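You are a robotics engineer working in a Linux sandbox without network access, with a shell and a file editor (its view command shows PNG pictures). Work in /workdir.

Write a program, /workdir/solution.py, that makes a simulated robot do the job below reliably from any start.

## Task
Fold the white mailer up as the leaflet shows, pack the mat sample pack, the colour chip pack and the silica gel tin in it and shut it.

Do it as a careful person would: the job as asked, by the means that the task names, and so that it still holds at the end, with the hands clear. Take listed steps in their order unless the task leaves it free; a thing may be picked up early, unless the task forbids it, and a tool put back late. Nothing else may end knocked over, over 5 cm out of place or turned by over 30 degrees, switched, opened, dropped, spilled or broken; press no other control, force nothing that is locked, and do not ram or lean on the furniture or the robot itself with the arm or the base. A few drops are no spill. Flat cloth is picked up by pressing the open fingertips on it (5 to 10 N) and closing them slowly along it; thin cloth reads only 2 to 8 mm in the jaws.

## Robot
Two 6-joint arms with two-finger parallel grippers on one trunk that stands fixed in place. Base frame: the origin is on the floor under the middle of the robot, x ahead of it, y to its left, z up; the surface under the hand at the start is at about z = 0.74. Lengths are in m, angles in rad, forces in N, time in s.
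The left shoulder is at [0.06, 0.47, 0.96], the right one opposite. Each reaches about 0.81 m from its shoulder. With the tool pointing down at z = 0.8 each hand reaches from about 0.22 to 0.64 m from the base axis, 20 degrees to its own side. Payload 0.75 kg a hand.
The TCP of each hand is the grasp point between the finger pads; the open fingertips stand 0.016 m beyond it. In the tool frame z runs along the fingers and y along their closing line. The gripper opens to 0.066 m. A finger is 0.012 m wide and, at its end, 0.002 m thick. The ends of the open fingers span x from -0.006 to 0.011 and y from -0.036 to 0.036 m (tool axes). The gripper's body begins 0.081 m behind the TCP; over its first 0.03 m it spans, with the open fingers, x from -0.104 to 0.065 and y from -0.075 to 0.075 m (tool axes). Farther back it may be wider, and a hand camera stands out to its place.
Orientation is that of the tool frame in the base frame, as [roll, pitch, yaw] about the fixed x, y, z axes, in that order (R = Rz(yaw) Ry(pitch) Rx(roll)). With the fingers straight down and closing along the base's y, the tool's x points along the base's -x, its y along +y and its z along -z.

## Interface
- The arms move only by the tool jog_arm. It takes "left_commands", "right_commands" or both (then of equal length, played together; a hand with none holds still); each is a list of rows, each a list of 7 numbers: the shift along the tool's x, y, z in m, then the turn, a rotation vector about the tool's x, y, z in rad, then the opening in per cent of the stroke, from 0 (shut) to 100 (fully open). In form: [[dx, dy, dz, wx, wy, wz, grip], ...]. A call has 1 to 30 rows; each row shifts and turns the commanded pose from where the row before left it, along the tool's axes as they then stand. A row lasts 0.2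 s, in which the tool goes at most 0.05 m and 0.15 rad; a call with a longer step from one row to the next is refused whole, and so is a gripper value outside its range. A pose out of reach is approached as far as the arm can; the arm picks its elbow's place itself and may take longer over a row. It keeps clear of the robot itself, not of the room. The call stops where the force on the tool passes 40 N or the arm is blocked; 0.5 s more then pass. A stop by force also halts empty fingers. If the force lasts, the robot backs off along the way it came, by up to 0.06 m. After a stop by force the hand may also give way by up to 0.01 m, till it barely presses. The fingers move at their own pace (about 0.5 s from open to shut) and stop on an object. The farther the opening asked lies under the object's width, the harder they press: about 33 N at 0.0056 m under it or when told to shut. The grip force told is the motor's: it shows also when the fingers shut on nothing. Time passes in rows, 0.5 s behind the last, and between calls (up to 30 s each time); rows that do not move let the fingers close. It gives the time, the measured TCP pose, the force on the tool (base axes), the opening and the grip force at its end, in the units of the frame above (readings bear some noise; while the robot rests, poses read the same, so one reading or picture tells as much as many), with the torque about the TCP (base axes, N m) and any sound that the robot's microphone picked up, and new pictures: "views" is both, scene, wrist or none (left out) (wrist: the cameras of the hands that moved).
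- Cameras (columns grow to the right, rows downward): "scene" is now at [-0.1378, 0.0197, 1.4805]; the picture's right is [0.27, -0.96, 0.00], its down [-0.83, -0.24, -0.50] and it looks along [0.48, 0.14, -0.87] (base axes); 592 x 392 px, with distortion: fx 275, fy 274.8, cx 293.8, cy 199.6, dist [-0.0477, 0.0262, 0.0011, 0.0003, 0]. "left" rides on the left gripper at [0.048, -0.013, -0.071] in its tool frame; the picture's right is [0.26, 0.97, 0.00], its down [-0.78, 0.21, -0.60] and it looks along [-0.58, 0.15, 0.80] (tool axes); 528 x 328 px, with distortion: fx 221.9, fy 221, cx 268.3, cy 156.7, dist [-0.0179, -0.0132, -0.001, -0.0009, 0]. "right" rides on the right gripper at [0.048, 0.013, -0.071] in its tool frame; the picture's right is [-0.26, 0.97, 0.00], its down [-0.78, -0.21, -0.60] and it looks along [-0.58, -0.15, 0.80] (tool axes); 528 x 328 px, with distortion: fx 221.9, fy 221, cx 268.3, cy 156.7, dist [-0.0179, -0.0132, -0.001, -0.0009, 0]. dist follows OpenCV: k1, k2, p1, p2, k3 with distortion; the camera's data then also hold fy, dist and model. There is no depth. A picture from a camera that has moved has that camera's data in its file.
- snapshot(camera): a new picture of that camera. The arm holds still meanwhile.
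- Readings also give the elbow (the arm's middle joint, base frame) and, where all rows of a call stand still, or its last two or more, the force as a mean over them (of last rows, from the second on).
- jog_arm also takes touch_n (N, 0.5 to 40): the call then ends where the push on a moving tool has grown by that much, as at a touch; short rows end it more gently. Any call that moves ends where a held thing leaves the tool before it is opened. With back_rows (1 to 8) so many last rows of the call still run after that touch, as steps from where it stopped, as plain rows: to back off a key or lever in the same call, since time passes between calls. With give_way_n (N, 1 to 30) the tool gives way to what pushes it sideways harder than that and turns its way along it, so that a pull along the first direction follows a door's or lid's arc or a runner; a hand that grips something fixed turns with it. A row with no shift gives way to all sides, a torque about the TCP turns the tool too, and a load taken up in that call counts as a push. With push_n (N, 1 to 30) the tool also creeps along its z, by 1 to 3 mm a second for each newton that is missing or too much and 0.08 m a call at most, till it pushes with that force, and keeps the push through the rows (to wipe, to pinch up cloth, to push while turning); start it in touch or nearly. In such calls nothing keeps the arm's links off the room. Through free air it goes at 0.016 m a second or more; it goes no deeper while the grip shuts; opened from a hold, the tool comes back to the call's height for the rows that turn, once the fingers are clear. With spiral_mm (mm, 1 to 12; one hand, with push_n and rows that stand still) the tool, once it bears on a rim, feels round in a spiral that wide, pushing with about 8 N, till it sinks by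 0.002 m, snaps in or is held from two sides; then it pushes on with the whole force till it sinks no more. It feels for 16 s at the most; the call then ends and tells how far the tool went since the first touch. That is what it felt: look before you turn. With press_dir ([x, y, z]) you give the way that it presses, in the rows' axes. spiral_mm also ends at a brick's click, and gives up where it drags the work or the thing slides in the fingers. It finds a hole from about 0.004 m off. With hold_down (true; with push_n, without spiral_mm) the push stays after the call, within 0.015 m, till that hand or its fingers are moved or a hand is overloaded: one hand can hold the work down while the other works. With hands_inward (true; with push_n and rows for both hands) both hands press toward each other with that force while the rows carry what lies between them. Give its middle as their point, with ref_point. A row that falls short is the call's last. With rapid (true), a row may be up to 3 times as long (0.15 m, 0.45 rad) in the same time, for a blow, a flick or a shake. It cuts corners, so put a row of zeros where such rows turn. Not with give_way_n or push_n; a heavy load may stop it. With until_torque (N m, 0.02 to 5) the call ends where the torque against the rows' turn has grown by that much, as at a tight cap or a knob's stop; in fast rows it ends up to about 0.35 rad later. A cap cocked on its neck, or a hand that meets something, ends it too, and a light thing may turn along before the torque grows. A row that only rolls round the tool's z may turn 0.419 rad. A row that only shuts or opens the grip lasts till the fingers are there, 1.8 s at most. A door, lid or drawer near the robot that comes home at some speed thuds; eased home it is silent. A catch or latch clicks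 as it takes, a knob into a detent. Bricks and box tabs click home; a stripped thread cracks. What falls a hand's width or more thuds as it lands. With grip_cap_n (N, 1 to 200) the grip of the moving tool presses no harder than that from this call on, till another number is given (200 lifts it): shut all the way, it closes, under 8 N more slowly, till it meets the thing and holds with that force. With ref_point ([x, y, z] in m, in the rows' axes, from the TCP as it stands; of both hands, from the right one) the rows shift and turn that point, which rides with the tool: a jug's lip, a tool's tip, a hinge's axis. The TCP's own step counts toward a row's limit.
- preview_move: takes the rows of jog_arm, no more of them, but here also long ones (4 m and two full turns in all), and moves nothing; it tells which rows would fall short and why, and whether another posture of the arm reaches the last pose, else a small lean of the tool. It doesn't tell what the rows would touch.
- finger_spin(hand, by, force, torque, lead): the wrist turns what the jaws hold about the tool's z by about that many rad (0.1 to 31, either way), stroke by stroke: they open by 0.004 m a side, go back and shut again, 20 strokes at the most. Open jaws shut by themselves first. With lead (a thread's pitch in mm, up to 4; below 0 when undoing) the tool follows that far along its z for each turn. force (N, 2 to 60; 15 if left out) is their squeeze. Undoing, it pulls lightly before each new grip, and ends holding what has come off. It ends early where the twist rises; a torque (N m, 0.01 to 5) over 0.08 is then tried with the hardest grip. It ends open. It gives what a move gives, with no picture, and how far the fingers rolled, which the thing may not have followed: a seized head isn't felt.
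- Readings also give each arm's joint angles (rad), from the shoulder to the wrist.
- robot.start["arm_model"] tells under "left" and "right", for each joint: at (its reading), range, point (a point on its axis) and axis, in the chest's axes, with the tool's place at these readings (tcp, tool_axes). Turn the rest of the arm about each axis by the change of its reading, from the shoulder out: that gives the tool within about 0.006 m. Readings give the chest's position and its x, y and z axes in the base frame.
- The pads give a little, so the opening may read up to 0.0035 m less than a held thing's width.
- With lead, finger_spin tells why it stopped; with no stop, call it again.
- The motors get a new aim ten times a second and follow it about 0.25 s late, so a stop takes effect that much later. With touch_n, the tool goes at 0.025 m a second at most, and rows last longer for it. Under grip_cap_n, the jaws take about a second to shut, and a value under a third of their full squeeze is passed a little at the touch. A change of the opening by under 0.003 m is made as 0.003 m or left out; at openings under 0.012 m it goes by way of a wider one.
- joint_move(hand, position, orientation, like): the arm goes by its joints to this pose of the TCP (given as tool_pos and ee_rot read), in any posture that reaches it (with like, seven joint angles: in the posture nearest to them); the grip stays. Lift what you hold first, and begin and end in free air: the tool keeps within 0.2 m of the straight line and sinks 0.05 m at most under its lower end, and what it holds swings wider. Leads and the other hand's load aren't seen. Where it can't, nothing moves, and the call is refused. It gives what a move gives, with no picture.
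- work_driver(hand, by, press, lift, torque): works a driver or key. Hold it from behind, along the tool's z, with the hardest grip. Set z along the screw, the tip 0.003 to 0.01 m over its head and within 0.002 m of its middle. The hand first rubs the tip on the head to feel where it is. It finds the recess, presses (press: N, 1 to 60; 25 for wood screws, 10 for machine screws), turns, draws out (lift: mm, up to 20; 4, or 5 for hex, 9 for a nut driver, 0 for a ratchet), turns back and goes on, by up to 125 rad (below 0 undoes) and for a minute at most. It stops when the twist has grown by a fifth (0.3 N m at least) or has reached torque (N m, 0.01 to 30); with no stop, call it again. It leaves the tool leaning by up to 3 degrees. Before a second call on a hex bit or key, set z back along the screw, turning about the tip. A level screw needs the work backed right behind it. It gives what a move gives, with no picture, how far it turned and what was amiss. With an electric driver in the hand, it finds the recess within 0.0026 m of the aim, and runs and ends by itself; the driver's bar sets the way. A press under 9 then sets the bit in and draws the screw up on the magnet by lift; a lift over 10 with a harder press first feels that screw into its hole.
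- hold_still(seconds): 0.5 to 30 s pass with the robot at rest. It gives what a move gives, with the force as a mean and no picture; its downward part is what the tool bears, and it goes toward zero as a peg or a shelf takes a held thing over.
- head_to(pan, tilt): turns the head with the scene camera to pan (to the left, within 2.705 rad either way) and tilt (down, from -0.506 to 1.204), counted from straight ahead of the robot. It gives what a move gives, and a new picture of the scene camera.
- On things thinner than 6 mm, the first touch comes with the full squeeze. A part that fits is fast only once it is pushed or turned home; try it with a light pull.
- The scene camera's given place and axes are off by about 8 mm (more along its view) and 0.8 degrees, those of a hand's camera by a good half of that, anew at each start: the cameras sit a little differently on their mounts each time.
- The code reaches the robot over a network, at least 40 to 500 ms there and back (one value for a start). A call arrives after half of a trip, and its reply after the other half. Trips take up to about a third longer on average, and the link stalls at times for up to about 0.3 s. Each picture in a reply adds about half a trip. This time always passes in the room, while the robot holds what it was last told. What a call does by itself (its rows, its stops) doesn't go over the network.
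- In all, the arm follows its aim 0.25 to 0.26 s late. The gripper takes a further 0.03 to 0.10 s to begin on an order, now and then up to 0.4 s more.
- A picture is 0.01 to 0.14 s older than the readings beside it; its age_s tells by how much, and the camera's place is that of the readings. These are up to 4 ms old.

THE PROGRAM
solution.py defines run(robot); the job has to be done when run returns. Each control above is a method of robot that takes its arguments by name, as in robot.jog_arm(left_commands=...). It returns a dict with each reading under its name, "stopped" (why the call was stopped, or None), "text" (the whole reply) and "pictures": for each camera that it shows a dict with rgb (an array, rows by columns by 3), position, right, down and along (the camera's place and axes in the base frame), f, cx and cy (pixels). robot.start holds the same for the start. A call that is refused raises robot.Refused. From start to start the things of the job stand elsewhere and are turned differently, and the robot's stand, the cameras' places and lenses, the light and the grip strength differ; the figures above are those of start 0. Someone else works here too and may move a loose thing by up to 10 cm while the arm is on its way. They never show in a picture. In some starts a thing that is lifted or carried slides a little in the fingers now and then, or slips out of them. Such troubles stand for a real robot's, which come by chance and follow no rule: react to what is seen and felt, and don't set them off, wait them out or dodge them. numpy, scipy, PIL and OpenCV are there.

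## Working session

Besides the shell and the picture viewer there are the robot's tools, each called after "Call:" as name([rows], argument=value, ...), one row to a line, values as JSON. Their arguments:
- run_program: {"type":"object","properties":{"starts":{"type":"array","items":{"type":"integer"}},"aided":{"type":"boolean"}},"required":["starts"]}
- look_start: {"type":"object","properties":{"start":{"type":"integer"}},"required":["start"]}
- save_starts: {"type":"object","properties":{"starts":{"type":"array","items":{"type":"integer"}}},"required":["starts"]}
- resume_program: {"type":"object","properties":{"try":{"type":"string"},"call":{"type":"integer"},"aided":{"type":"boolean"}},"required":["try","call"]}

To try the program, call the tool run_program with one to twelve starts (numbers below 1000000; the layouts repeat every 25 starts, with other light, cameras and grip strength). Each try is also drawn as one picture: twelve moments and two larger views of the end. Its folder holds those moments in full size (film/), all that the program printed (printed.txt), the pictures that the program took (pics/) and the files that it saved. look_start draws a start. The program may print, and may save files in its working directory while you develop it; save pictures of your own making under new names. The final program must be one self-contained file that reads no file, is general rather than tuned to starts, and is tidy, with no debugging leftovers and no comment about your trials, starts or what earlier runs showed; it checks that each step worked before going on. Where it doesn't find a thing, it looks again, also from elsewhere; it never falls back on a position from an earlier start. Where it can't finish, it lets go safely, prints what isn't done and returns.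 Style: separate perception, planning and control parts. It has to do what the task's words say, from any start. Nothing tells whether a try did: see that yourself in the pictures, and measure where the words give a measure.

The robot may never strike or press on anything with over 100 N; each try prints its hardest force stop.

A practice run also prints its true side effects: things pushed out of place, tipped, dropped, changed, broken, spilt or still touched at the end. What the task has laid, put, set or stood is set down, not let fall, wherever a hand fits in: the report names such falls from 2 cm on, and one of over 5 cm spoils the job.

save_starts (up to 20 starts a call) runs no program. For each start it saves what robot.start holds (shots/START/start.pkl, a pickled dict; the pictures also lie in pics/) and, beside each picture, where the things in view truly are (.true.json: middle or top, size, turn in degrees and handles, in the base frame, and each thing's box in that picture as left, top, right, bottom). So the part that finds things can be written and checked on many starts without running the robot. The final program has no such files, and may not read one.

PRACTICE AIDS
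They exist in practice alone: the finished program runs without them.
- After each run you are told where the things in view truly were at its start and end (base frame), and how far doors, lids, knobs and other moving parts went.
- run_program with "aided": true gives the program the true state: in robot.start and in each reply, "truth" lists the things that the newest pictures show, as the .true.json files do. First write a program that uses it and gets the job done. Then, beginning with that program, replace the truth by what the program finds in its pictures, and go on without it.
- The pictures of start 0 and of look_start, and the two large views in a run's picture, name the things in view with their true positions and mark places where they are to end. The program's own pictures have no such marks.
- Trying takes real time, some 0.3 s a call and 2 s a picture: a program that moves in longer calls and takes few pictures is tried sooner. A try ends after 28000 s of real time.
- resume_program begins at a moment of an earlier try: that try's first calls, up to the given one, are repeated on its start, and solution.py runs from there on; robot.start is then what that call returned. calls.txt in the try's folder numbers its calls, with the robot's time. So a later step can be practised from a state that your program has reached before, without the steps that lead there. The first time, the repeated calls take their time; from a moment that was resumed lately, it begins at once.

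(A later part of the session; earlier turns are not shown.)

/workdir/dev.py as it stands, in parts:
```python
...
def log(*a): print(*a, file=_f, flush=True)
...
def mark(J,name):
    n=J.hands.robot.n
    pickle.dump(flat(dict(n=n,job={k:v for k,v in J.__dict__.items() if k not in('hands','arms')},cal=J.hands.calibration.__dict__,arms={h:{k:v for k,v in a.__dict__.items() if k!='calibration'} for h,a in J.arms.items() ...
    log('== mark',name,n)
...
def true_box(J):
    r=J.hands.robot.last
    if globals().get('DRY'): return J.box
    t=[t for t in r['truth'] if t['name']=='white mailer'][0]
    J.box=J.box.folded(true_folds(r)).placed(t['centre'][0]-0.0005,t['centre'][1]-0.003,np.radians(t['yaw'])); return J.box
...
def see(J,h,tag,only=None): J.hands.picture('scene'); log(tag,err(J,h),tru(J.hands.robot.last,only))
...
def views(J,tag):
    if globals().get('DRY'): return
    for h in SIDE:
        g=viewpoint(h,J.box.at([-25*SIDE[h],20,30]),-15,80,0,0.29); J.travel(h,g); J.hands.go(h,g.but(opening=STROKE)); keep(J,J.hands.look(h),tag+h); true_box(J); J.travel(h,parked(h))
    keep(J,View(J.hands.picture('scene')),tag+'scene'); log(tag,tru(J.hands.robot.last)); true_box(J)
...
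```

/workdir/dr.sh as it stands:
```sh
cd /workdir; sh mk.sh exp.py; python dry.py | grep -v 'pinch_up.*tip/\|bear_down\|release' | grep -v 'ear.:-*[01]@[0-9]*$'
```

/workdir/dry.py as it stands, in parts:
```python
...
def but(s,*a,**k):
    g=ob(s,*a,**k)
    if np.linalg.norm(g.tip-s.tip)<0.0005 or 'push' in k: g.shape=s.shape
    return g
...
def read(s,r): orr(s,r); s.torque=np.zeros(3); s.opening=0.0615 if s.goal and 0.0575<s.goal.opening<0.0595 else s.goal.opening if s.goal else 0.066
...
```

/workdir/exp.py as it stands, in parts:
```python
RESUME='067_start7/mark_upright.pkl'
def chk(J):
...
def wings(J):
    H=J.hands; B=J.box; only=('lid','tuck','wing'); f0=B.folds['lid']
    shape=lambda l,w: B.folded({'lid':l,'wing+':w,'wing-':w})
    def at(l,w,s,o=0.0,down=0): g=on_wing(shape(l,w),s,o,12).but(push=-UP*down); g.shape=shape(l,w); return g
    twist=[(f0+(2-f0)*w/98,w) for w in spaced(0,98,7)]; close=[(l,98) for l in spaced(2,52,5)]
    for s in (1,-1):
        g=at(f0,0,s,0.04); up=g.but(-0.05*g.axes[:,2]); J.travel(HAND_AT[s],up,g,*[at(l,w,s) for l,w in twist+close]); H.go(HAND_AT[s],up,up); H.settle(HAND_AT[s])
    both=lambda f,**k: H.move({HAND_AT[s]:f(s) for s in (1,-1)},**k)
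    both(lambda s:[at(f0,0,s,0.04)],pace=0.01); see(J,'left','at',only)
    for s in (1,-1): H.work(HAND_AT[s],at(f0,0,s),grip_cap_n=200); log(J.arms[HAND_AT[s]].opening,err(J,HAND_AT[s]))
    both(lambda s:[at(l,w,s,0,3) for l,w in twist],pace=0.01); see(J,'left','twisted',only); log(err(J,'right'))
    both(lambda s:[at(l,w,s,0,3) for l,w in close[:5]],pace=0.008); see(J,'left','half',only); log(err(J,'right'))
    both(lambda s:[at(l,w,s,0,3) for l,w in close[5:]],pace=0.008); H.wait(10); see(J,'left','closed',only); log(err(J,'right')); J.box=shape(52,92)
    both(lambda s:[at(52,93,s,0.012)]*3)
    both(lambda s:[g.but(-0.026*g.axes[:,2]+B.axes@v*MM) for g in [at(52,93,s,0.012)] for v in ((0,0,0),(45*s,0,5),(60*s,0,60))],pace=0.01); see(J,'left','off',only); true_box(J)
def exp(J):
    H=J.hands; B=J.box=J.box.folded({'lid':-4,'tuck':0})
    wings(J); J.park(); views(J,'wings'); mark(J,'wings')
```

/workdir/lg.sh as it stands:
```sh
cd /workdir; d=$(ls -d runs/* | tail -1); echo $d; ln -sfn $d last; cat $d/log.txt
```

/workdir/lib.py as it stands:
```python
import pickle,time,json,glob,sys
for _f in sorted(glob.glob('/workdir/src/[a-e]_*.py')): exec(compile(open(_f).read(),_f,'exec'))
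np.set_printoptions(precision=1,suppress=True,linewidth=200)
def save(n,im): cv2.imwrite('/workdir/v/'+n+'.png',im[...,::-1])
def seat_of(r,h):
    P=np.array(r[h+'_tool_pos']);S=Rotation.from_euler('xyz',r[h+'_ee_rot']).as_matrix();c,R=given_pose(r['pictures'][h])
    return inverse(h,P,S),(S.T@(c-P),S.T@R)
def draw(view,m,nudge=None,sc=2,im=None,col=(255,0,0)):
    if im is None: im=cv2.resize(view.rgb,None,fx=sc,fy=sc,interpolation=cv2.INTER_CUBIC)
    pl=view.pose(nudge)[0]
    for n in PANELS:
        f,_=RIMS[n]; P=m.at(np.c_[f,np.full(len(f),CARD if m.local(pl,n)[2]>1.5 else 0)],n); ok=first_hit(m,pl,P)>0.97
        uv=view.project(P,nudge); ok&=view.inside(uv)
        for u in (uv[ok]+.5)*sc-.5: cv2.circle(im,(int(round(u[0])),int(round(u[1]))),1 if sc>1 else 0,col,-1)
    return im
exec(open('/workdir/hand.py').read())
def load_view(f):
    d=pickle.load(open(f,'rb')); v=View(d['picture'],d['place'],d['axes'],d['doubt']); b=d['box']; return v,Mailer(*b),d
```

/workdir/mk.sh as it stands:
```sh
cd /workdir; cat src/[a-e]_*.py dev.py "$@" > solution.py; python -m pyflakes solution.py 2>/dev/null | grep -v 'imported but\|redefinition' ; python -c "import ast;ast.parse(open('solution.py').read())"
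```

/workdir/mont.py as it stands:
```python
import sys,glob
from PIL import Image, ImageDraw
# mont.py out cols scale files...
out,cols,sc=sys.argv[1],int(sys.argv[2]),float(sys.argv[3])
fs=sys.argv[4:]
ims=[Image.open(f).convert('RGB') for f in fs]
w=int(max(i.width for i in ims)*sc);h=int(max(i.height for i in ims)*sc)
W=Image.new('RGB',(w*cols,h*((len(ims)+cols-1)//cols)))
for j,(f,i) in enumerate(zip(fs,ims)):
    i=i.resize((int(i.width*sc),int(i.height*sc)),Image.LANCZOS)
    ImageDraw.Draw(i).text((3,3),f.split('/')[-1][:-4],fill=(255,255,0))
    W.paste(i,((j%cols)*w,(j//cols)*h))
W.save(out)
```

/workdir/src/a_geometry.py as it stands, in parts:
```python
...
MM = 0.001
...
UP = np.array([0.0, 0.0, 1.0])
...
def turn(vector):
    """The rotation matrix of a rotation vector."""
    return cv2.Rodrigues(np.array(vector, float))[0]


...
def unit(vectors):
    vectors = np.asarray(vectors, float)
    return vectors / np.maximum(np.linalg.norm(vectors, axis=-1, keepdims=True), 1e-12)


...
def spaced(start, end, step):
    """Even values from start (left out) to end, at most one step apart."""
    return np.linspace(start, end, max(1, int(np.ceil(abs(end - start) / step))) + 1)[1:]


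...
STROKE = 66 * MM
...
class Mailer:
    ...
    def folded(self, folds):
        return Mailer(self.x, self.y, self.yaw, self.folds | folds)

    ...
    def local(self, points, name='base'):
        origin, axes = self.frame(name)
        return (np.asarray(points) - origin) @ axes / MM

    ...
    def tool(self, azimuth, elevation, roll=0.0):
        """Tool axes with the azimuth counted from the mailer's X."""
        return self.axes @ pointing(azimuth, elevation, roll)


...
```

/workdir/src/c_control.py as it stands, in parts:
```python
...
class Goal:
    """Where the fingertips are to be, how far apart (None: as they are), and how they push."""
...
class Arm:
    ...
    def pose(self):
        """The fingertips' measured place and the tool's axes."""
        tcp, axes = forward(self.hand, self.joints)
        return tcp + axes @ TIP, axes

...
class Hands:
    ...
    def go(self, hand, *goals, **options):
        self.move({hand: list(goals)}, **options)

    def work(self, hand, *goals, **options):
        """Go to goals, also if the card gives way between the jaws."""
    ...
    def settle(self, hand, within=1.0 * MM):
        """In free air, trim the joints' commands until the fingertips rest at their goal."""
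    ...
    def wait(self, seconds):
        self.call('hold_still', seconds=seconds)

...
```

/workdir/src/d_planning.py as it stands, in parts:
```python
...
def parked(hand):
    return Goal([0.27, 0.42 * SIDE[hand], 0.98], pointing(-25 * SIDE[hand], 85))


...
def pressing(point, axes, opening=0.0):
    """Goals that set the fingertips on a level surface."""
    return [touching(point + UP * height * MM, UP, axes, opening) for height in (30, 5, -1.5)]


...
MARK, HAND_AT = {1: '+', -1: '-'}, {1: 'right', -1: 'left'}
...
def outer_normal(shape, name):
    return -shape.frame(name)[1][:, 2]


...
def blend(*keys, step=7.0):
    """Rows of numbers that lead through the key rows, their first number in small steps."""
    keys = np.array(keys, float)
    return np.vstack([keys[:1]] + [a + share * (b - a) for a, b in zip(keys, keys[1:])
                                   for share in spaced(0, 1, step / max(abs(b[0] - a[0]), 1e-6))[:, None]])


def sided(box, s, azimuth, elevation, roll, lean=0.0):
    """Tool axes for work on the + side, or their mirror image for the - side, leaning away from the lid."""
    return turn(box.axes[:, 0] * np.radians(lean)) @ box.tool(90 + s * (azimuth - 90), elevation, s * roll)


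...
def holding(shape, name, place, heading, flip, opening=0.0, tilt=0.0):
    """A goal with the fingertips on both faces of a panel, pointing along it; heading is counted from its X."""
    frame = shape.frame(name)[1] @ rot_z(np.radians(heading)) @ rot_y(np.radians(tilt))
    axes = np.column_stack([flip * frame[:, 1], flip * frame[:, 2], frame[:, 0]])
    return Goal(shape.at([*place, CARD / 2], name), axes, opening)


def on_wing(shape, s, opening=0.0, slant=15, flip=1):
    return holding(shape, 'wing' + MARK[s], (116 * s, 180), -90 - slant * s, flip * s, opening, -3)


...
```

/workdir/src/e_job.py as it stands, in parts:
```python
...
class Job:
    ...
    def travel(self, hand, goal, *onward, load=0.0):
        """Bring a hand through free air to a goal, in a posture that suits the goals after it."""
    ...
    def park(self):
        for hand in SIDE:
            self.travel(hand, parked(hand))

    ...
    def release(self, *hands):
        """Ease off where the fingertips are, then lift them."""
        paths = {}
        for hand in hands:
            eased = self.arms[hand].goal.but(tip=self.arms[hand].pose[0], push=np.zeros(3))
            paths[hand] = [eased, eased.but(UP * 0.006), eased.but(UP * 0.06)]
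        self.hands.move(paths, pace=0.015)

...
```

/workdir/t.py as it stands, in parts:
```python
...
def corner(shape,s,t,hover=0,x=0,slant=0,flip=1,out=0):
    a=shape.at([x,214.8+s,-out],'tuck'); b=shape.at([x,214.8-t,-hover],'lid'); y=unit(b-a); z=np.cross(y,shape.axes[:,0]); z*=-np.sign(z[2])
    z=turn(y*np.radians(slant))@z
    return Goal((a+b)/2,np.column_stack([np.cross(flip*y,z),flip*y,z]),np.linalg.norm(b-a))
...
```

```bash
cd /workdir; python - <<'E'
s=open('exp.py').read()
s=s[:s.index('def exp(J):')]
s=s.replace("g=on_wing(shape(l,w),s,o,12)","g=holding(shape(l,w),'wing'+MARK[s],(111*s,185),-90-13*s,s,o,-3)").replace("spaced(2,52,5)","spaced(2,59,5)").replace("shape(52,92)","shape(59,92)").replace("at(52,93","at(59,93").replace("H.wait(10); see(J,'left','closed'","H.wait(20); see(J,'left','closed'").replace("at(l,w,s,0,3) for l,w in close","at(l,w,s,0,4) for l,w in close")
s+='''def corner(shape,s,t,hover=0,x=0,slant=20,flip=-1,out=0):
    a=shape.at([x,214.8+s,-out],'tuck'); b=shape.at([x,214.8-t,-hover],'lid'); y=unit(b-a); z=np.cross(y,shape.axes[:,0]); z*=-np.sign(z[2])
    back=z*5.5*MM*np.sin(np.radians(slant)); z=turn(y*np.radians(slant))@z
    g=Goal((a+b)/2-back,np.column_stack([np.cross(flip*y,z),flip*y,z]),np.linalg.norm(b-a)); g.shape=shape; return g
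def ridge(J,s=-1):
    H=J.hands; B=J.box; h=HAND_AT[s]; g=Goal(B.at([97*s,0,65.5]),sided(B,s,180,54,180),STROKE); out=B.axes[:,0]*s
    up=g.but(UP*0.03+out*0.025); J.travel(h,up,g); H.go(h,up,up,g.but(UP*0.007),pace=0.01); H.settle(h); H.go(h,g.but(-UP*0.002),pace=0.005)
    for k in (0.5,1): H.go(h,J.arms[h].goal.but(tip=J.arms[h].pose[0],push=k*(-25*UP-4.5*out)))
    see(J,h,'ridge',('lid','wing')); log(B.local(J.arms[h].pose[0]))
def twist_tuck(J):
    H=J.hands; B=J.box; h='right'; only=('lid','tuck','wing'); l0=B.folds['lid']; sh=lambda l,t: B.folded({'lid':l,'tuck':t})
    def at(l,t,o=0.0): g=holding(sh(l,t),'tuck',(68,245),192,-1,o); g.shape=sh(l,t); return g
    path=[at(l0+2+(48-l0)*t/92,t) for t in spaced(0,92,7)]; g=at(l0+2,0,0.05); out=g.but(-0.05*g.axes[:,2])
    J.travel(h,out,g,*path); H.go(h,out,out,g,pace=0.01); H.work(h,at(l0+2,0)); log(J.arms[h].opening); H.go(h,*path,pace=0.01); H.wait(15); see(J,h,'twisted',only)
    H.go(h,*[at(l,t) for l,t in ((46,75),(42,60))],pace=0.01); g=at(41,55,0.03); H.work(h,g); H.go(h,g.but(-0.05*g.axes[:,2]),pace=0.012); see(J,h,'free',only); true_box(J)
def shut(J):
    H=J.hands; B=J.box; h='right'; only=('lid','tuck','wing','front'); sh=lambda l,t: B.folded({'lid':l,'tuck':t}); l0,t0=B.folds['lid'],B.folds['tuck']
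    keys=blend((0,l0,t0,38,5,0,0,0),(30,l0+6,80,37,4,0,3,0),(55,52,105,34,1,0,5,1),(66,57,117,32,0,0,5.5,2),(76,67,114,31,0,0,5,3),(84,73,103,28,0,10,1,5),(100,88,92,25,0,18,0,7),step=4)
    G=[]
    for _,l,t,s,hover,out,f,d in keys:
        x=sh(l,t); G.append(corner(x,s,24,hover,10,out=out).but(push=-f*outer_normal(x,'tuck')-d*outer_normal(x,'lid')))
    g=G[0]; up=g.but(-0.05*g.axes[:,2]); J.travel(h,up,*G); H.go(h,up,up,g.but(-0.012*g.axes[:,2]),pace=0.01); H.settle(h); H.go(h,g,pace=0.006); i=1
    for k in (30,55,66,76,84,100):
        j=int(np.argmin(np.abs(keys[:,0]-k)))+1; H.work(h,*G[i:j],pace=0.005) if 0 else H.go(h,*G[i:j],pace=0.005); i=j; see(J,h,f'k{k} {keys[j-1,1:3]}',only)
    J.box=sh(90,90); H.go(h,G[-1].but(tip=J.arms[h].pose[0],push=-UP*12)); H.wait(20); see(J,h,'pressed',only); J.release(h); see(J,h,'released',only); J.release('left'); H.wait(20); see(J,h,'later',only)
def exp(J):
    H=J.hands; B=J.box=J.box.folded({'lid':-4,'tuck':0})
    wings(J)
    if globals().get('DRY'): J.box=J.box.folded({'lid':33,'wing+':88,'wing-':88})
    J.park(); views(J,'wings'); mark(J,'wings'); ridge(J); twist_tuck(J); mark(J,'tuck')
    if globals().get('DRY'): J.box=J.box.folded({'lid':36,'tuck':52})
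    shut(J); J.park(); views(J,'shut')
'''
open('exp.py','w').write(s)
E
sh dr.sh
```

```text
 call 634 <lambda>:1571 n14 room 0.18 l/wrist/deck:1@13 r/wrist/deck:1@13
 call 636 <lambda>:1571 n3 room 0.24 l/wrist/deck:3@0 r/wrist/deck:3@0
 call 637 <lambda>:1571 n14 room 0.13 l/wrist/deck:3@0 r/wrist/deck:3@0
```

```bash
cd /workdir; sed -i 's/(111\*s,185),-90-13\*s/(112*s,184),-90-8*s/; s/spaced(2,59,5)/spaced(2,58,5)/; s/shape(59,92)/shape(58,92)/; s/at(59,93/at(57,93/g' exp.py; sh dr.sh
```

```text
 call 632 <lambda>:1571 n28 room 0.44 l/fing/tuck:-3@27 r/fing/tuck:-3@27
 call 633 <lambda>:1571 n10 room 0.58 l/fing/tuck:-3@0 r/fing/tuck:-3@0
 call 634 <lambda>:1571 n14 room 0.25 l/fing/tuck:-3@0 r/fing/tuck:-3@0
 call 636 <lambda>:1571 n3 room 0.34 l/fing/tuck:-1@2 r/fing/tuck:-1@2
 call 637 <lambda>:1571 n14 room 0.24 l/fing/tuck:-2@0 r/fing/tuck:-2@0
```

Call:
resume_program(try="067_start7", call=624, aided=true)

```text
start 7: the program ran to its end; ended at 1425 s after 89 calls; force stops 0; side effects: none; picture: runs/069_start7/film.png
truly, at the start (base frame, m): white mailer middle [0.354, 0.041, 0.741], turned -92.0 degrees; mat sample pack middle [0.621, -0.254, 0.748], turned 118.0 degrees; white mailer inside top [0.358, 0.041, 0.743], turned -92.0 degrees; colour chip pack middle [0.417, 0.331, 0.748], turned -97.0 degrees; silica gel tin middle [0.554, 0.305, 0.748], turned -56.0 degrees; white mailer left inner wall middle [0.36, 0.237, 0.741], turned to 0.0 degrees (shut 90.0, open 0.0); white mailer right front ear middle [0.269, -0.075, 0.741], turned to -0.0 degrees (shut 90.0, open 0.0); white mailer right outer wall middle [0.351, -0.088, 0.741], turned to -0.0 degrees (shut 90.0, open 0.0); white mailer left wall top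 middle [0.359, 0.204, 0.741], turned to 0.0 degrees (shut 90.0, open 0.0); white mailer right wall top middle [0.35, -0.122, 0.741], turned to 0.0 degrees (shut 90.0, open 0.0); white mailer right inner wall middle [0.349, -0.155, 0.741], turned to 0.0 degrees (shut 90.0, open 0.0); white mailer front wall middle [0.272, 0.043, 0.741], turned to -0.0 degrees (shut 90.0, open 0.0); white mailer left back ear middle [0.439, 0.156, 0.741], turned to 0.0 degrees (shut 90.0, open 0.0); white mailer left outer wall middle [0.358, 0.17, 0.741], turned to -0.0 degrees (shut 90.0, open 0.0); white mailer left lid wing middle [0.522, 0.145, 0.741], turned to 0.0 degrees (shut 90.0, open 0.0); white mailer right back ear middle [0.433, -0.079, 0.741], turned to 0.0 degrees (shut 90.0, open 0.0)
truly, at the end (base frame, m): white mailer middle [0.402, -0.006, 0.741], turned -93.0 degrees; mat sample pack middle [0.405, -0.003, 0.751], turned -93.0 degrees; white mailer right wall top middle [0.398, -0.101, 0.803], turned to 85.4 degrees (shut 90.0, open 0.0); white mailer right outer wall middle [0.398, -0.104, 0.772], turned to 89.6 degrees (shut 90.0, open 0.0); white mailer left wall top middle [0.407, 0.089, 0.803], turned to 85.0 degrees (shut 90.0, open 0.0); white mailer right inner wall middle [0.398, -0.097, 0.773], turned to 93.9 degrees (shut 90.0, open 0.0); white mailer left outer wall middle [0.407, 0.093, 0.772], turned to 89.6 degrees (shut 90.0, open 0.0); white mailer left lid wing middle [0.404, 0.082, 0.785], turned to 88.8 degrees (shut 90.0, open 0.0)
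truly, parts that move: white mailer left inner wall turns from 90 (shut) to 0 (open) degrees: 0 at the start, 0 to 94.7 on the way, 94.3 at the end; white mailer right front ear turns from 90 (shut) to 0 (open) degrees: -0 at the start, -0 to -0 on the way, -0 at the end; white mailer right outer wall turns from 90 (shut) to 0 (open) degrees: -0 at the start, -0 to 89.6 on the way, 89.6 at the end; white mailer left wall top turns from 90 (shut) to 0 (open) degrees: 0 at the start, 0 to 85.2 on the way, 85 at the end; white mailer right wall top turns from 90 (shut) to 0 (open) degrees: 0 at the start, 0 to 85.8 on the way, 85.4 at the end; white mailer right inner wall turns from 90 (shut) to 0 (open) degrees: 0 at the start, 0 to 93.9 on the way, 93.9 at the end; white mailer front wall turns from 90 (shut) to 0 (open) degrees: -0 at the start, -0 to 89.6 on the way, 89.2 at the end; white mailer left back ear turns from 90 (shut) to 0 (open) degrees: 0 at the start, 0 to 0 on the way, 0 at the end
```

```bash
cd /workdir; sh lg.sh
```

```text
runs/069_start7
at l e[-2.   0.4  5. ] F[0.1 0.3 2.9] box [410.  -7. 741.] -89 t0 lid=-4 wing+=5
0.002 r e[2.5 0.6 1.8] F[-0.7  2.6  5.4]
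0.002 l e[-2.2  0.3  3.7] F[-1.2 -0.2  2.8]
twisted l e[ 0.7 -2.5  3.8] F[-2.2 -3.2  0.9] box [408.  -8. 741.] -88 t0 lid=2 wing+=97
r e[ 0.9 -4.6  0.1] F[ 3.1 -4.7  0.5]
half l e[ 1.2 -2.8  2.7] F[4.5 0.1 3.4] box [410.  -8. 742.] -87 t0 lid=26
r e[ 3.9 -1.5 -3.1] F[-5.   2.6  0.4]
closed l e[-1.3 -1.2  1.4] F[0.9 0.5 3.1] box [412.  -6. 743.] -89 t1 lid=57
r e[ 8.7 -0.2 -5.1] F[0.2 0.2 0.7]
off l e[-1.5  0.7  1.6] F[ 4.   0.9 -2.3] box [405.  -3. 741.] -93 t0 lid=34 wing+=87 wing-=87
wings box [405.  -3. 741.] -93 t0 inner+=94 inner-=94 outer+=90 outer-=90 top+=86 top-=85 wing+=87 wing-=87
== mark wings 659
ridge l e[ 0.2 -0.2 -0.2] F[-1.6  4.6 18.4] box [405.  -3. 741.] -93 t0 lid=33 wing+=87 wing-=88
[-97.3   0.5  64.5]
0.002
twisted r e[ 1.7  1.4 -3.1] F[-0.8 -0.4  1.1] box [401.  -6. 742.] -94 t0 lid=48 tuck=89 wing+=88 wing-=88
free r e[-0.5  2.1 -0.3] F[-1.5  2.  -3.3] box [402.  -5. 741.] -93 t0 lid=39 tuck=52 wing+=88 wing-=88
== mark tuck 675
k30 [45. 80.] r e[-0.9  1.2  2.1] F[-4.9  2.3  1.2] box [402.  -5. 741.] -93 t0 front=90 lid=43 tuck=80 wing+=88 wing-=88
k55 [ 52. 105.] r e[-0.3  5.2  5.2] F[-0.8 -0.4  1.6] box [402.  -5. 741.] -93 t0 front=90 lid=47 tuck=106 wing+=88 wing-=88
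k66 [ 57. 117.] r e[-0.1  7.4  6.2] F[-0.1 -2.1  4.6] box [402.  -5. 741.] -93 t0 front=90 lid=50 tuck=120 wing+=88 wing-=88
k76 [ 67. 114.] r e[-0.4  8.7  6.2] F[ 0.5 -1.7  3.4] box [402.  -5. 741.] -93 t0 front=90 lid=59 tuck=121 wing+=88 wing-=88
k84 [ 73. 103.] r e[-1.3  4.5  4.1] F[-0.6  2.   2. ] box [402.  -5. 741.] -93 t0 front=89 lid=66 tuck=105 wing+=88 wing-=88
k100 [88. 92.] r e[-1.3  4.8  5.3] F[-0.9  0.8  4.2] box [402.  -5. 741.] -93 t0 front=89 lid=80 tuck=98 wing+=89 wing-=89
pressed r e[ 1.1 -0.7 -3.1] F[ 2.5 -0.8  1.9] box [402.  -6. 741.] -93 t0 front=89 lid=83 tuck=96 wing+=89 wing-=89
released r e[-1.1  0.7  0.7] F[-0.3 -0.3 -2.4] box [402.  -6. 741.] -93 t0 front=89 lid=83 tuck=96 wing+=89 wing-=89
later r e[-3.5  2.6  7.9] F[-1.   1.  -1.8] box [402.  -6. 741.] -93 t0 front=89 lid=83 tuck=96 wing+=89 wing-=89
shut box [402.  -6. 741.] -93 t0 inner+=94 outer+=90 outer-=90 top+=85 top-=85 wing+=89 wing-=89
calls 713 time 131
```

```bash
cd /workdir; cp exp.py old/exp_close.py; ls last/pics | tail -12; python mont.py v/a.png 3 1 $(ls last/pics/*.png | tail -3) ; python - <<'E'
from lib import *
import glob
ims=[]
for f in sorted(glob.glob('/workdir/runs/069_start7/view*wings*.pkl')+glob.glob('/workdir/runs/067_start7/view*packed*.pkl')+glob.glob('/workdir/runs/069_start7/view*shut*.pkl')):
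    v,m,d=load_view(f); ims.append(cv2.resize(v.rgb,(528,328)))
save('a',np.vstack([np.hstack(ims[i:i+3]) for i in (0,3,6)]))
E
```

```text
777_scene.json
777_scene.png
779_scene.json
779_scene.png
782_scene.json
782_scene.png
787_left.json
787_left.png
791_right.json
791_right.png
793_scene.json
793_scene.png
```

View /workdir/v/a.png

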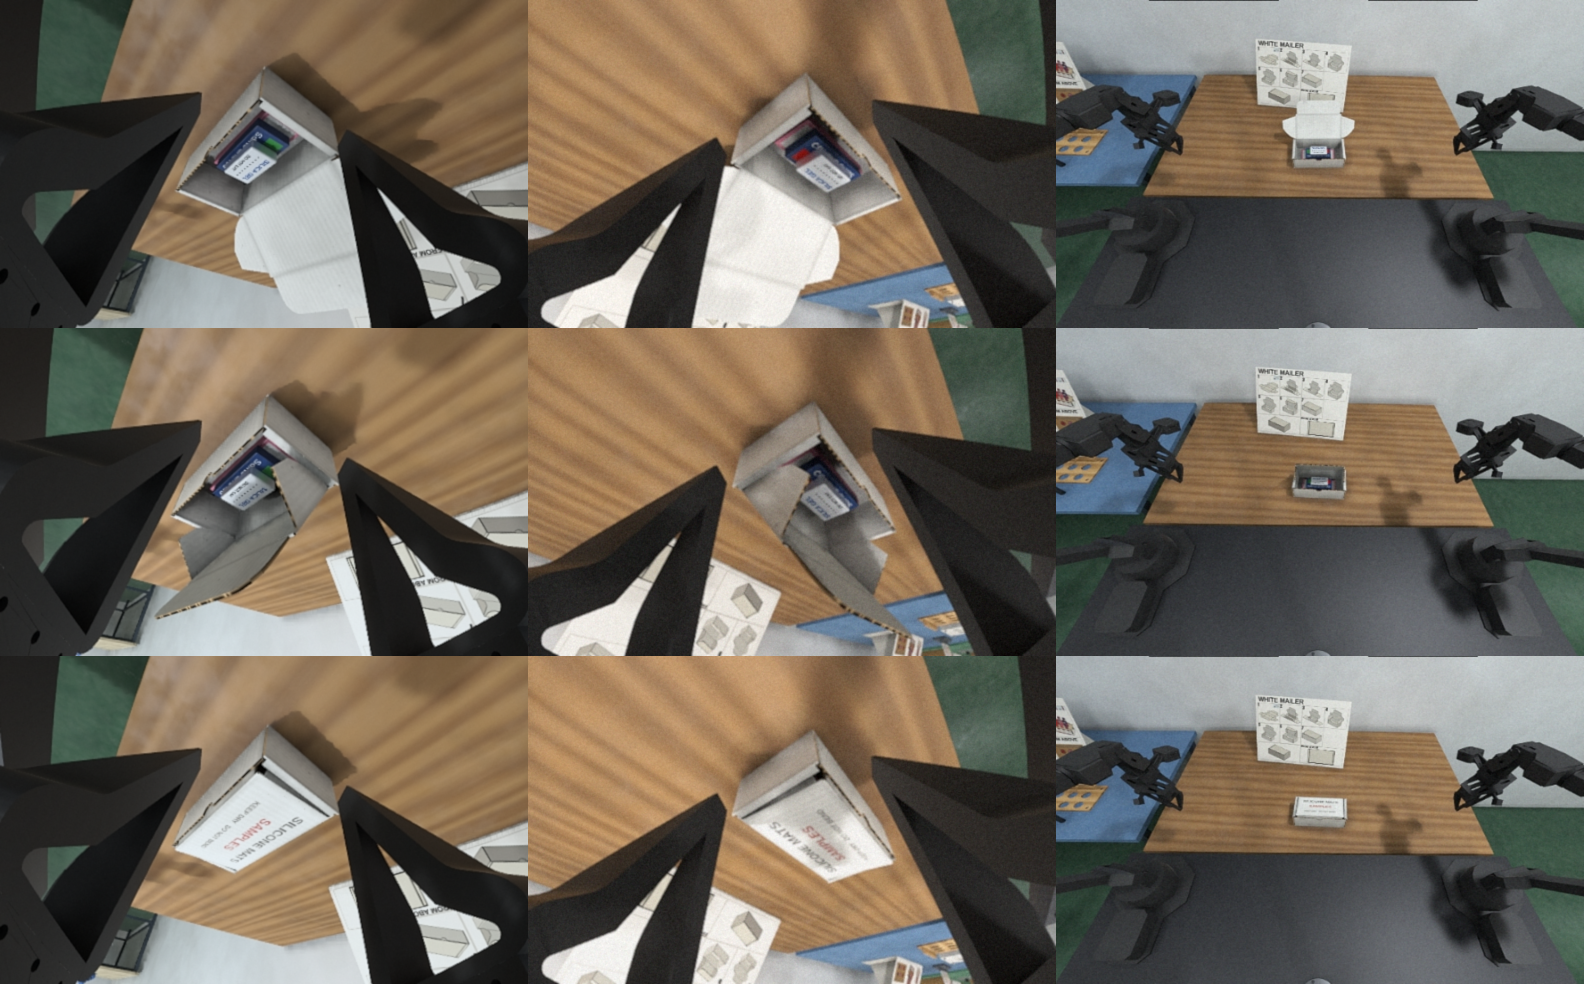

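```bash
cd /workdir; python - <<'E'
s=open('exp.py').read()
s=s[:s.index('def exp(J):')].replace("067_start7/mark_upright.pkl","069_start7/mark_tuck.pkl")
s+='''def exp(J):
    H=J.hands; h='right'; only=('lid','tuck','wing','front')
    if globals().get('DRY'): J.box=J.box.folded({'lid':36,'tuck':52})
    shut(J); B=J.box; J.travel('left',parked('left'))
    path=pressing(B.at([0,-32,64]),B.tool(150,75,0)); J.travel(h,path[0].but(UP*0.03),*path); H.go(h,path[0],path[0],path[0],*path,pace=0.006)
    for f in (6,12,18):
        H.go(h,path[-1].but(push=-UP*f)); H.wait(3); see(J,h,f'press {f}',only); log(B.local(J.arms[h].pose[0]))
    H.wait(20); J.release(h); see(J,h,'released',only); J.park(); H.wait(30); views(J,'shut'); see(J,h,'end')
'''
open('exp.py','w').write(s)
E
sh dr.sh
```

```text
(no output)
```

Call:
resume_program(try="069_start7", call=675, aided=true)

```text
start 7: the program ran to its end; ended at 1493 s after 46 calls; force stops 0; side effects: none; picture: runs/070_start7/film.png
truly, at the start (base frame, m): white mailer middle [0.354, 0.041, 0.741], turned -92.0 degrees; mat sample pack middle [0.621, -0.254, 0.748], turned 118.0 degrees; white mailer inside top [0.358, 0.041, 0.743], turned -92.0 degrees; colour chip pack middle [0.417, 0.331, 0.748], turned -97.0 degrees; silica gel tin middle [0.554, 0.305, 0.748], turned -56.0 degrees; white mailer left inner wall middle [0.36, 0.237, 0.741], turned to 0.0 degrees (shut 90.0, open 0.0); white mailer right front ear middle [0.269, -0.075, 0.741], turned to -0.0 degrees (shut 90.0, open 0.0); white mailer right outer wall middle [0.351, -0.088, 0.741], turned to -0.0 degrees (shut 90.0, open 0.0); white mailer left wall top middle [0.359, 0.204, 0.741], turned to 0.0 degrees (shut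 90.0, open 0.0); white mailer right wall top middle [0.35, -0.122, 0.741], turned to 0.0 degrees (shut 90.0, open 0.0); white mailer right inner wall middle [0.349, -0.155, 0.741], turned to 0.0 degrees (shut 90.0, open 0.0); white mailer front wall middle [0.272, 0.043, 0.741], turned to -0.0 degrees (shut 90.0, open 0.0); white mailer left back ear middle [0.439, 0.156, 0.741], turned to 0.0 degrees (shut 90.0, open 0.0); white mailer left outer wall middle [0.358, 0.17, 0.741], turned to -0.0 degrees (shut 90.0, open 0.0); white mailer left lid wing middle [0.522, 0.145, 0.741], turned to 0.0 degrees (shut 90.0, open 0.0); white mailer right back ear middle [0.433, -0.079, 0.741], turned to 0.0 degrees (shut 90.0, open 0.0)
truly, at the end (base frame, m): white mailer left wall top middle [0.406, 0.089, 0.803], turned to 85.0 degrees (shut 90.0, open 0.0); white mailer left lid wing middle [0.406, 0.081, 0.778], turned to 88.9 degrees (shut 90.0, open 0.0); white mailer left outer wall middle [0.406, 0.092, 0.772], turned to 89.6 degrees (shut 90.0, open 0.0); white mailer left inner wall middle [0.405, 0.085, 0.773], turned to 94.3 degrees (shut 90.0, open 0.0); white mailer lid middle [0.402, -0.007, 0.8], turned to 91.4 degrees (shut 90.0, open 0.0); white mailer front wall middle [0.349, -0.004, 0.772], turned to 89.2 degrees (shut 90.0, open 0.0); white mailer back wall middle [0.453, -0.009, 0.772], turned to 91.2 degrees (shut 90.0, open 0.0); white mailer right wall top middle [0.397, -0.102, 0.803], turned to 85.4 degrees (shut 90.0, open 0.0); white mailer right inner wall middle [0.397, -0.098, 0.773], turned to 93.9 degrees (shut 90.0, open 0.0); white mailer right outer wall middle [0.397, -0.105, 0.772], turned to 89.6 degrees (shut 90.0, open 0.0)
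truly, parts that move: white mailer left inner wall turns from 90 (shut) to 0 (open) degrees: 0 at the start, 0 to 94.7 on the way, 94.3 at the end; white mailer right front ear turns from 90 (shut) to 0 (open) degrees: -0 at the start, -0 to -0 on the way, -0 at the end; white mailer right outer wall turns from 90 (shut) to 0 (open) degrees: -0 at the start, -0 to 89.6 on the way, 89.6 at the end; white mailer left wall top turns from 90 (shut) to 0 (open) degrees: 0 at the start, 0 to 85.2 on the way, 85 at the end; white mailer right wall top turns from 90 (shut) to 0 (open) degrees: 0 at the start, 0 to 85.8 on the way, 85.4 at the end; white mailer right inner wall turns from 90 (shut) to 0 (open) degrees: 0 at the start, 0 to 93.9 on the way, 93.9 at the end; white mailer front wall turns from 90 (shut) to 0 (open) degrees: -0 at the start, -0 to 89.6 on the way, 89.2 at the end; white mailer left back ear turns from 90 (shut) to 0 (open) degrees: 0 at the start, 0 to 0 on the way, 0 at the end
```

```bash
cd /workdir; sh lg.sh
```

```text
runs/070_start7
k30 [45. 80.] r e[ 0.7  1.2 -0.9] F[-4.2  1.7  1.7] box [402.  -5. 741.] -93 t0 front=90 lid=44 tuck=82 wing+=88 wing-=88
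k55 [ 52. 105.] r e[2.4 3.8 0.1] F[-3.  -1.2  1.6] box [402.  -5. 741.] -93 t0 front=90 lid=50 tuck=107
k66 [ 57. 117.] r e[1.7 4.3 1.2] F[ 1.2 -1.9  4.1] box [402.  -5. 741.] -93 t0 front=90 lid=53 tuck=119
k76 [ 67. 114.] r e[2.5 5.4 2.1] F[ 0.9 -1.4  4.4] front=90 lid=62 tuck=118
k84 [ 73. 103.] r e[ 1.4  3.  -0.2] F[-0.7  2.5  0.7] front=89 lid=70 tuck=104
k100 [88. 92.] r e[1.5 4.1 0.4] F[-1.5  1.2  4.1] front=89 lid=84 tuck=95
pressed r e[ 2.1 -1.6 -4.5] F[-0.7  0.8  4.2] front=89 lid=88 tuck=92
released r e[-0.9 -0.7 -1.6] F[ 0.1  0.  -2.5] front=89 lid=88 tuck=92
later r e[-3.4  1.   6.1] F[-0.5  0.2 -0.2] front=89 lid=88 tuck=92
press 6 r e[ 1.   0.7 -0. ] F[ 1.3 -0.   3.4] front=89 lid=89 tuck=91
[  1.  -31.3  63.9]
press 12 r e[ 2.6  0.  -3. ] F[-0.   0.8  3.9] front=89 lid=91 tuck=89
[  2.6 -32.   60.9]
press 18 r e[ 2.8 -0.3 -4. ] F[-3.6  3.  11.3] front=89 lid=91 tuck=88
[  2.8 -32.3  59.9]
released r e[ 0.6 -0.3 -1.9] F[-0.2 -0.5 -2.1] front=89 lid=91 tuck=88
le "solution.py", line 1453, in run
    try: exp(J)
         ~~~^^^
  File "solution.py", line 1611, in exp
    H.wait(20); J.release(h); see(J,h,'released',only); J.park(); H.wait(30); views(J,'shut'); see(J,h,'end')
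                                                                              ~~~~~^^^^^^^^^^
  File "solution.py", line 1472, in views
    g=viewpoint(h,J.box.at([-25*SIDE[h],20,30]),-15,80,0,0.29); J.travel(h,g); J.hands.go(h,g.but(opening=STROKE)); keep(J,J.hands.look(h),tag+h); true_box(J); J.travel(h,parked(h))
                                                                                                                                                   ~~~~~~~~^^^
  File "solution.py", line 1460, in true_box
    t=[t for t in r['truth'] if t['name']=='white mailer'][0]
      ~~~~~~~~~~~~~~~~~~~~~~~~~~~~~~~~~~~~~~~~~~~~~~~~~~~~^^^
IndexError: list index out of range

calls 721 time 88
```

```bash
cd /workdir; ls runs/0[4-7]*/view*.pkl | sed 's/runs\///; s/_start7//' | tr '\n' ' '; python - <<'E'
from lib import *
import glob
ims=[]
for f in sorted(glob.glob('/workdir/runs/053_start7/view*.pkl')):
    if 'scene' in f or 'ears-' in f: continue
    v,m,d=load_view(f); ims.append(cv2.resize(v.rgb[:290,60:460],None,fx=2,fy=2,interpolation=cv2.INTER_CUBIC)); print(f)
ims=ims[-4:]
save('a',np.vstack([np.hstack(ims[i:i+2]) for i in (0,2)]))
E
```

```text
040/view080.pkl 040/view105.pkl 040/view122.pkl 040/view142.pkl 041/view078.pkl 041/view106.pkl 041/view131.pkl 042/view078.pkl 042/view106.pkl 042/view129.pkl 043/view077.pkl 043/view080.pkl 043/view083.pkl 043/view086.pkl 043/view089.pkl 044/view078.pkl 044/view081.pkl 044/view084.pkl 044/view087.pkl 044/view090.pkl 045/view078.pkl 045/view081.pkl 046/view078.pkl 046/view104.pkl 046/view127.pkl 046/view156.pkl 046/view210.pkl 046/view226.pkl 047/view076.pkl 047/view097.pkl 047/view118.pkl 047/view135.pkl 047/view183.pkl 050/view192.pkl 051/view200.pkl 051/view218.pkl 052/view200.pkl 052/view215.pkl 053/view238backleft.pkl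 053/view243backright.pkl 053/view245backscene.pkl 053/view276ears-left.pkl 053/view280ears-right.pkl 053/view282ears-scene.pkl 053/view313ears+left.pkl 053/view317ears+right.pkl 053/view319ears+scene.pkl 065/view471side-left.pkl 065/view475side-right.pkl 065/view477side-scene.pkl 067/view501lidbackleft.pkl 067/view505lidbackright.pkl 067/view507lidbackscene.pkl 067/view585packedleft.pkl 067/view589packedright.pkl 067/view591packedscene.pkl 067/view618uprightleft.pkl 067/view622uprightright.pkl 067/view624uprightscene.pkl 068/view653wingsleft.pkl 068/view657wingsright.pkl 068/view659wingsscene.pkl 069/view653wingsleft.pkl 069/view657wingsright.pkl 069/view659wingsscene.pkl 069/view707shutleft.pkl 069/view711shutright.pkl 069/view713shutscene.pkl 070/view721shutleft.pkl /workdir/runs/053_start7/view238backleft.pkl
/workdir/runs/053_start7/view243backright.pkl
/workdir/runs/053_start7/view313ears+left.pkl
/workdir/runs/053_start7/view317ears+right.pkl
```

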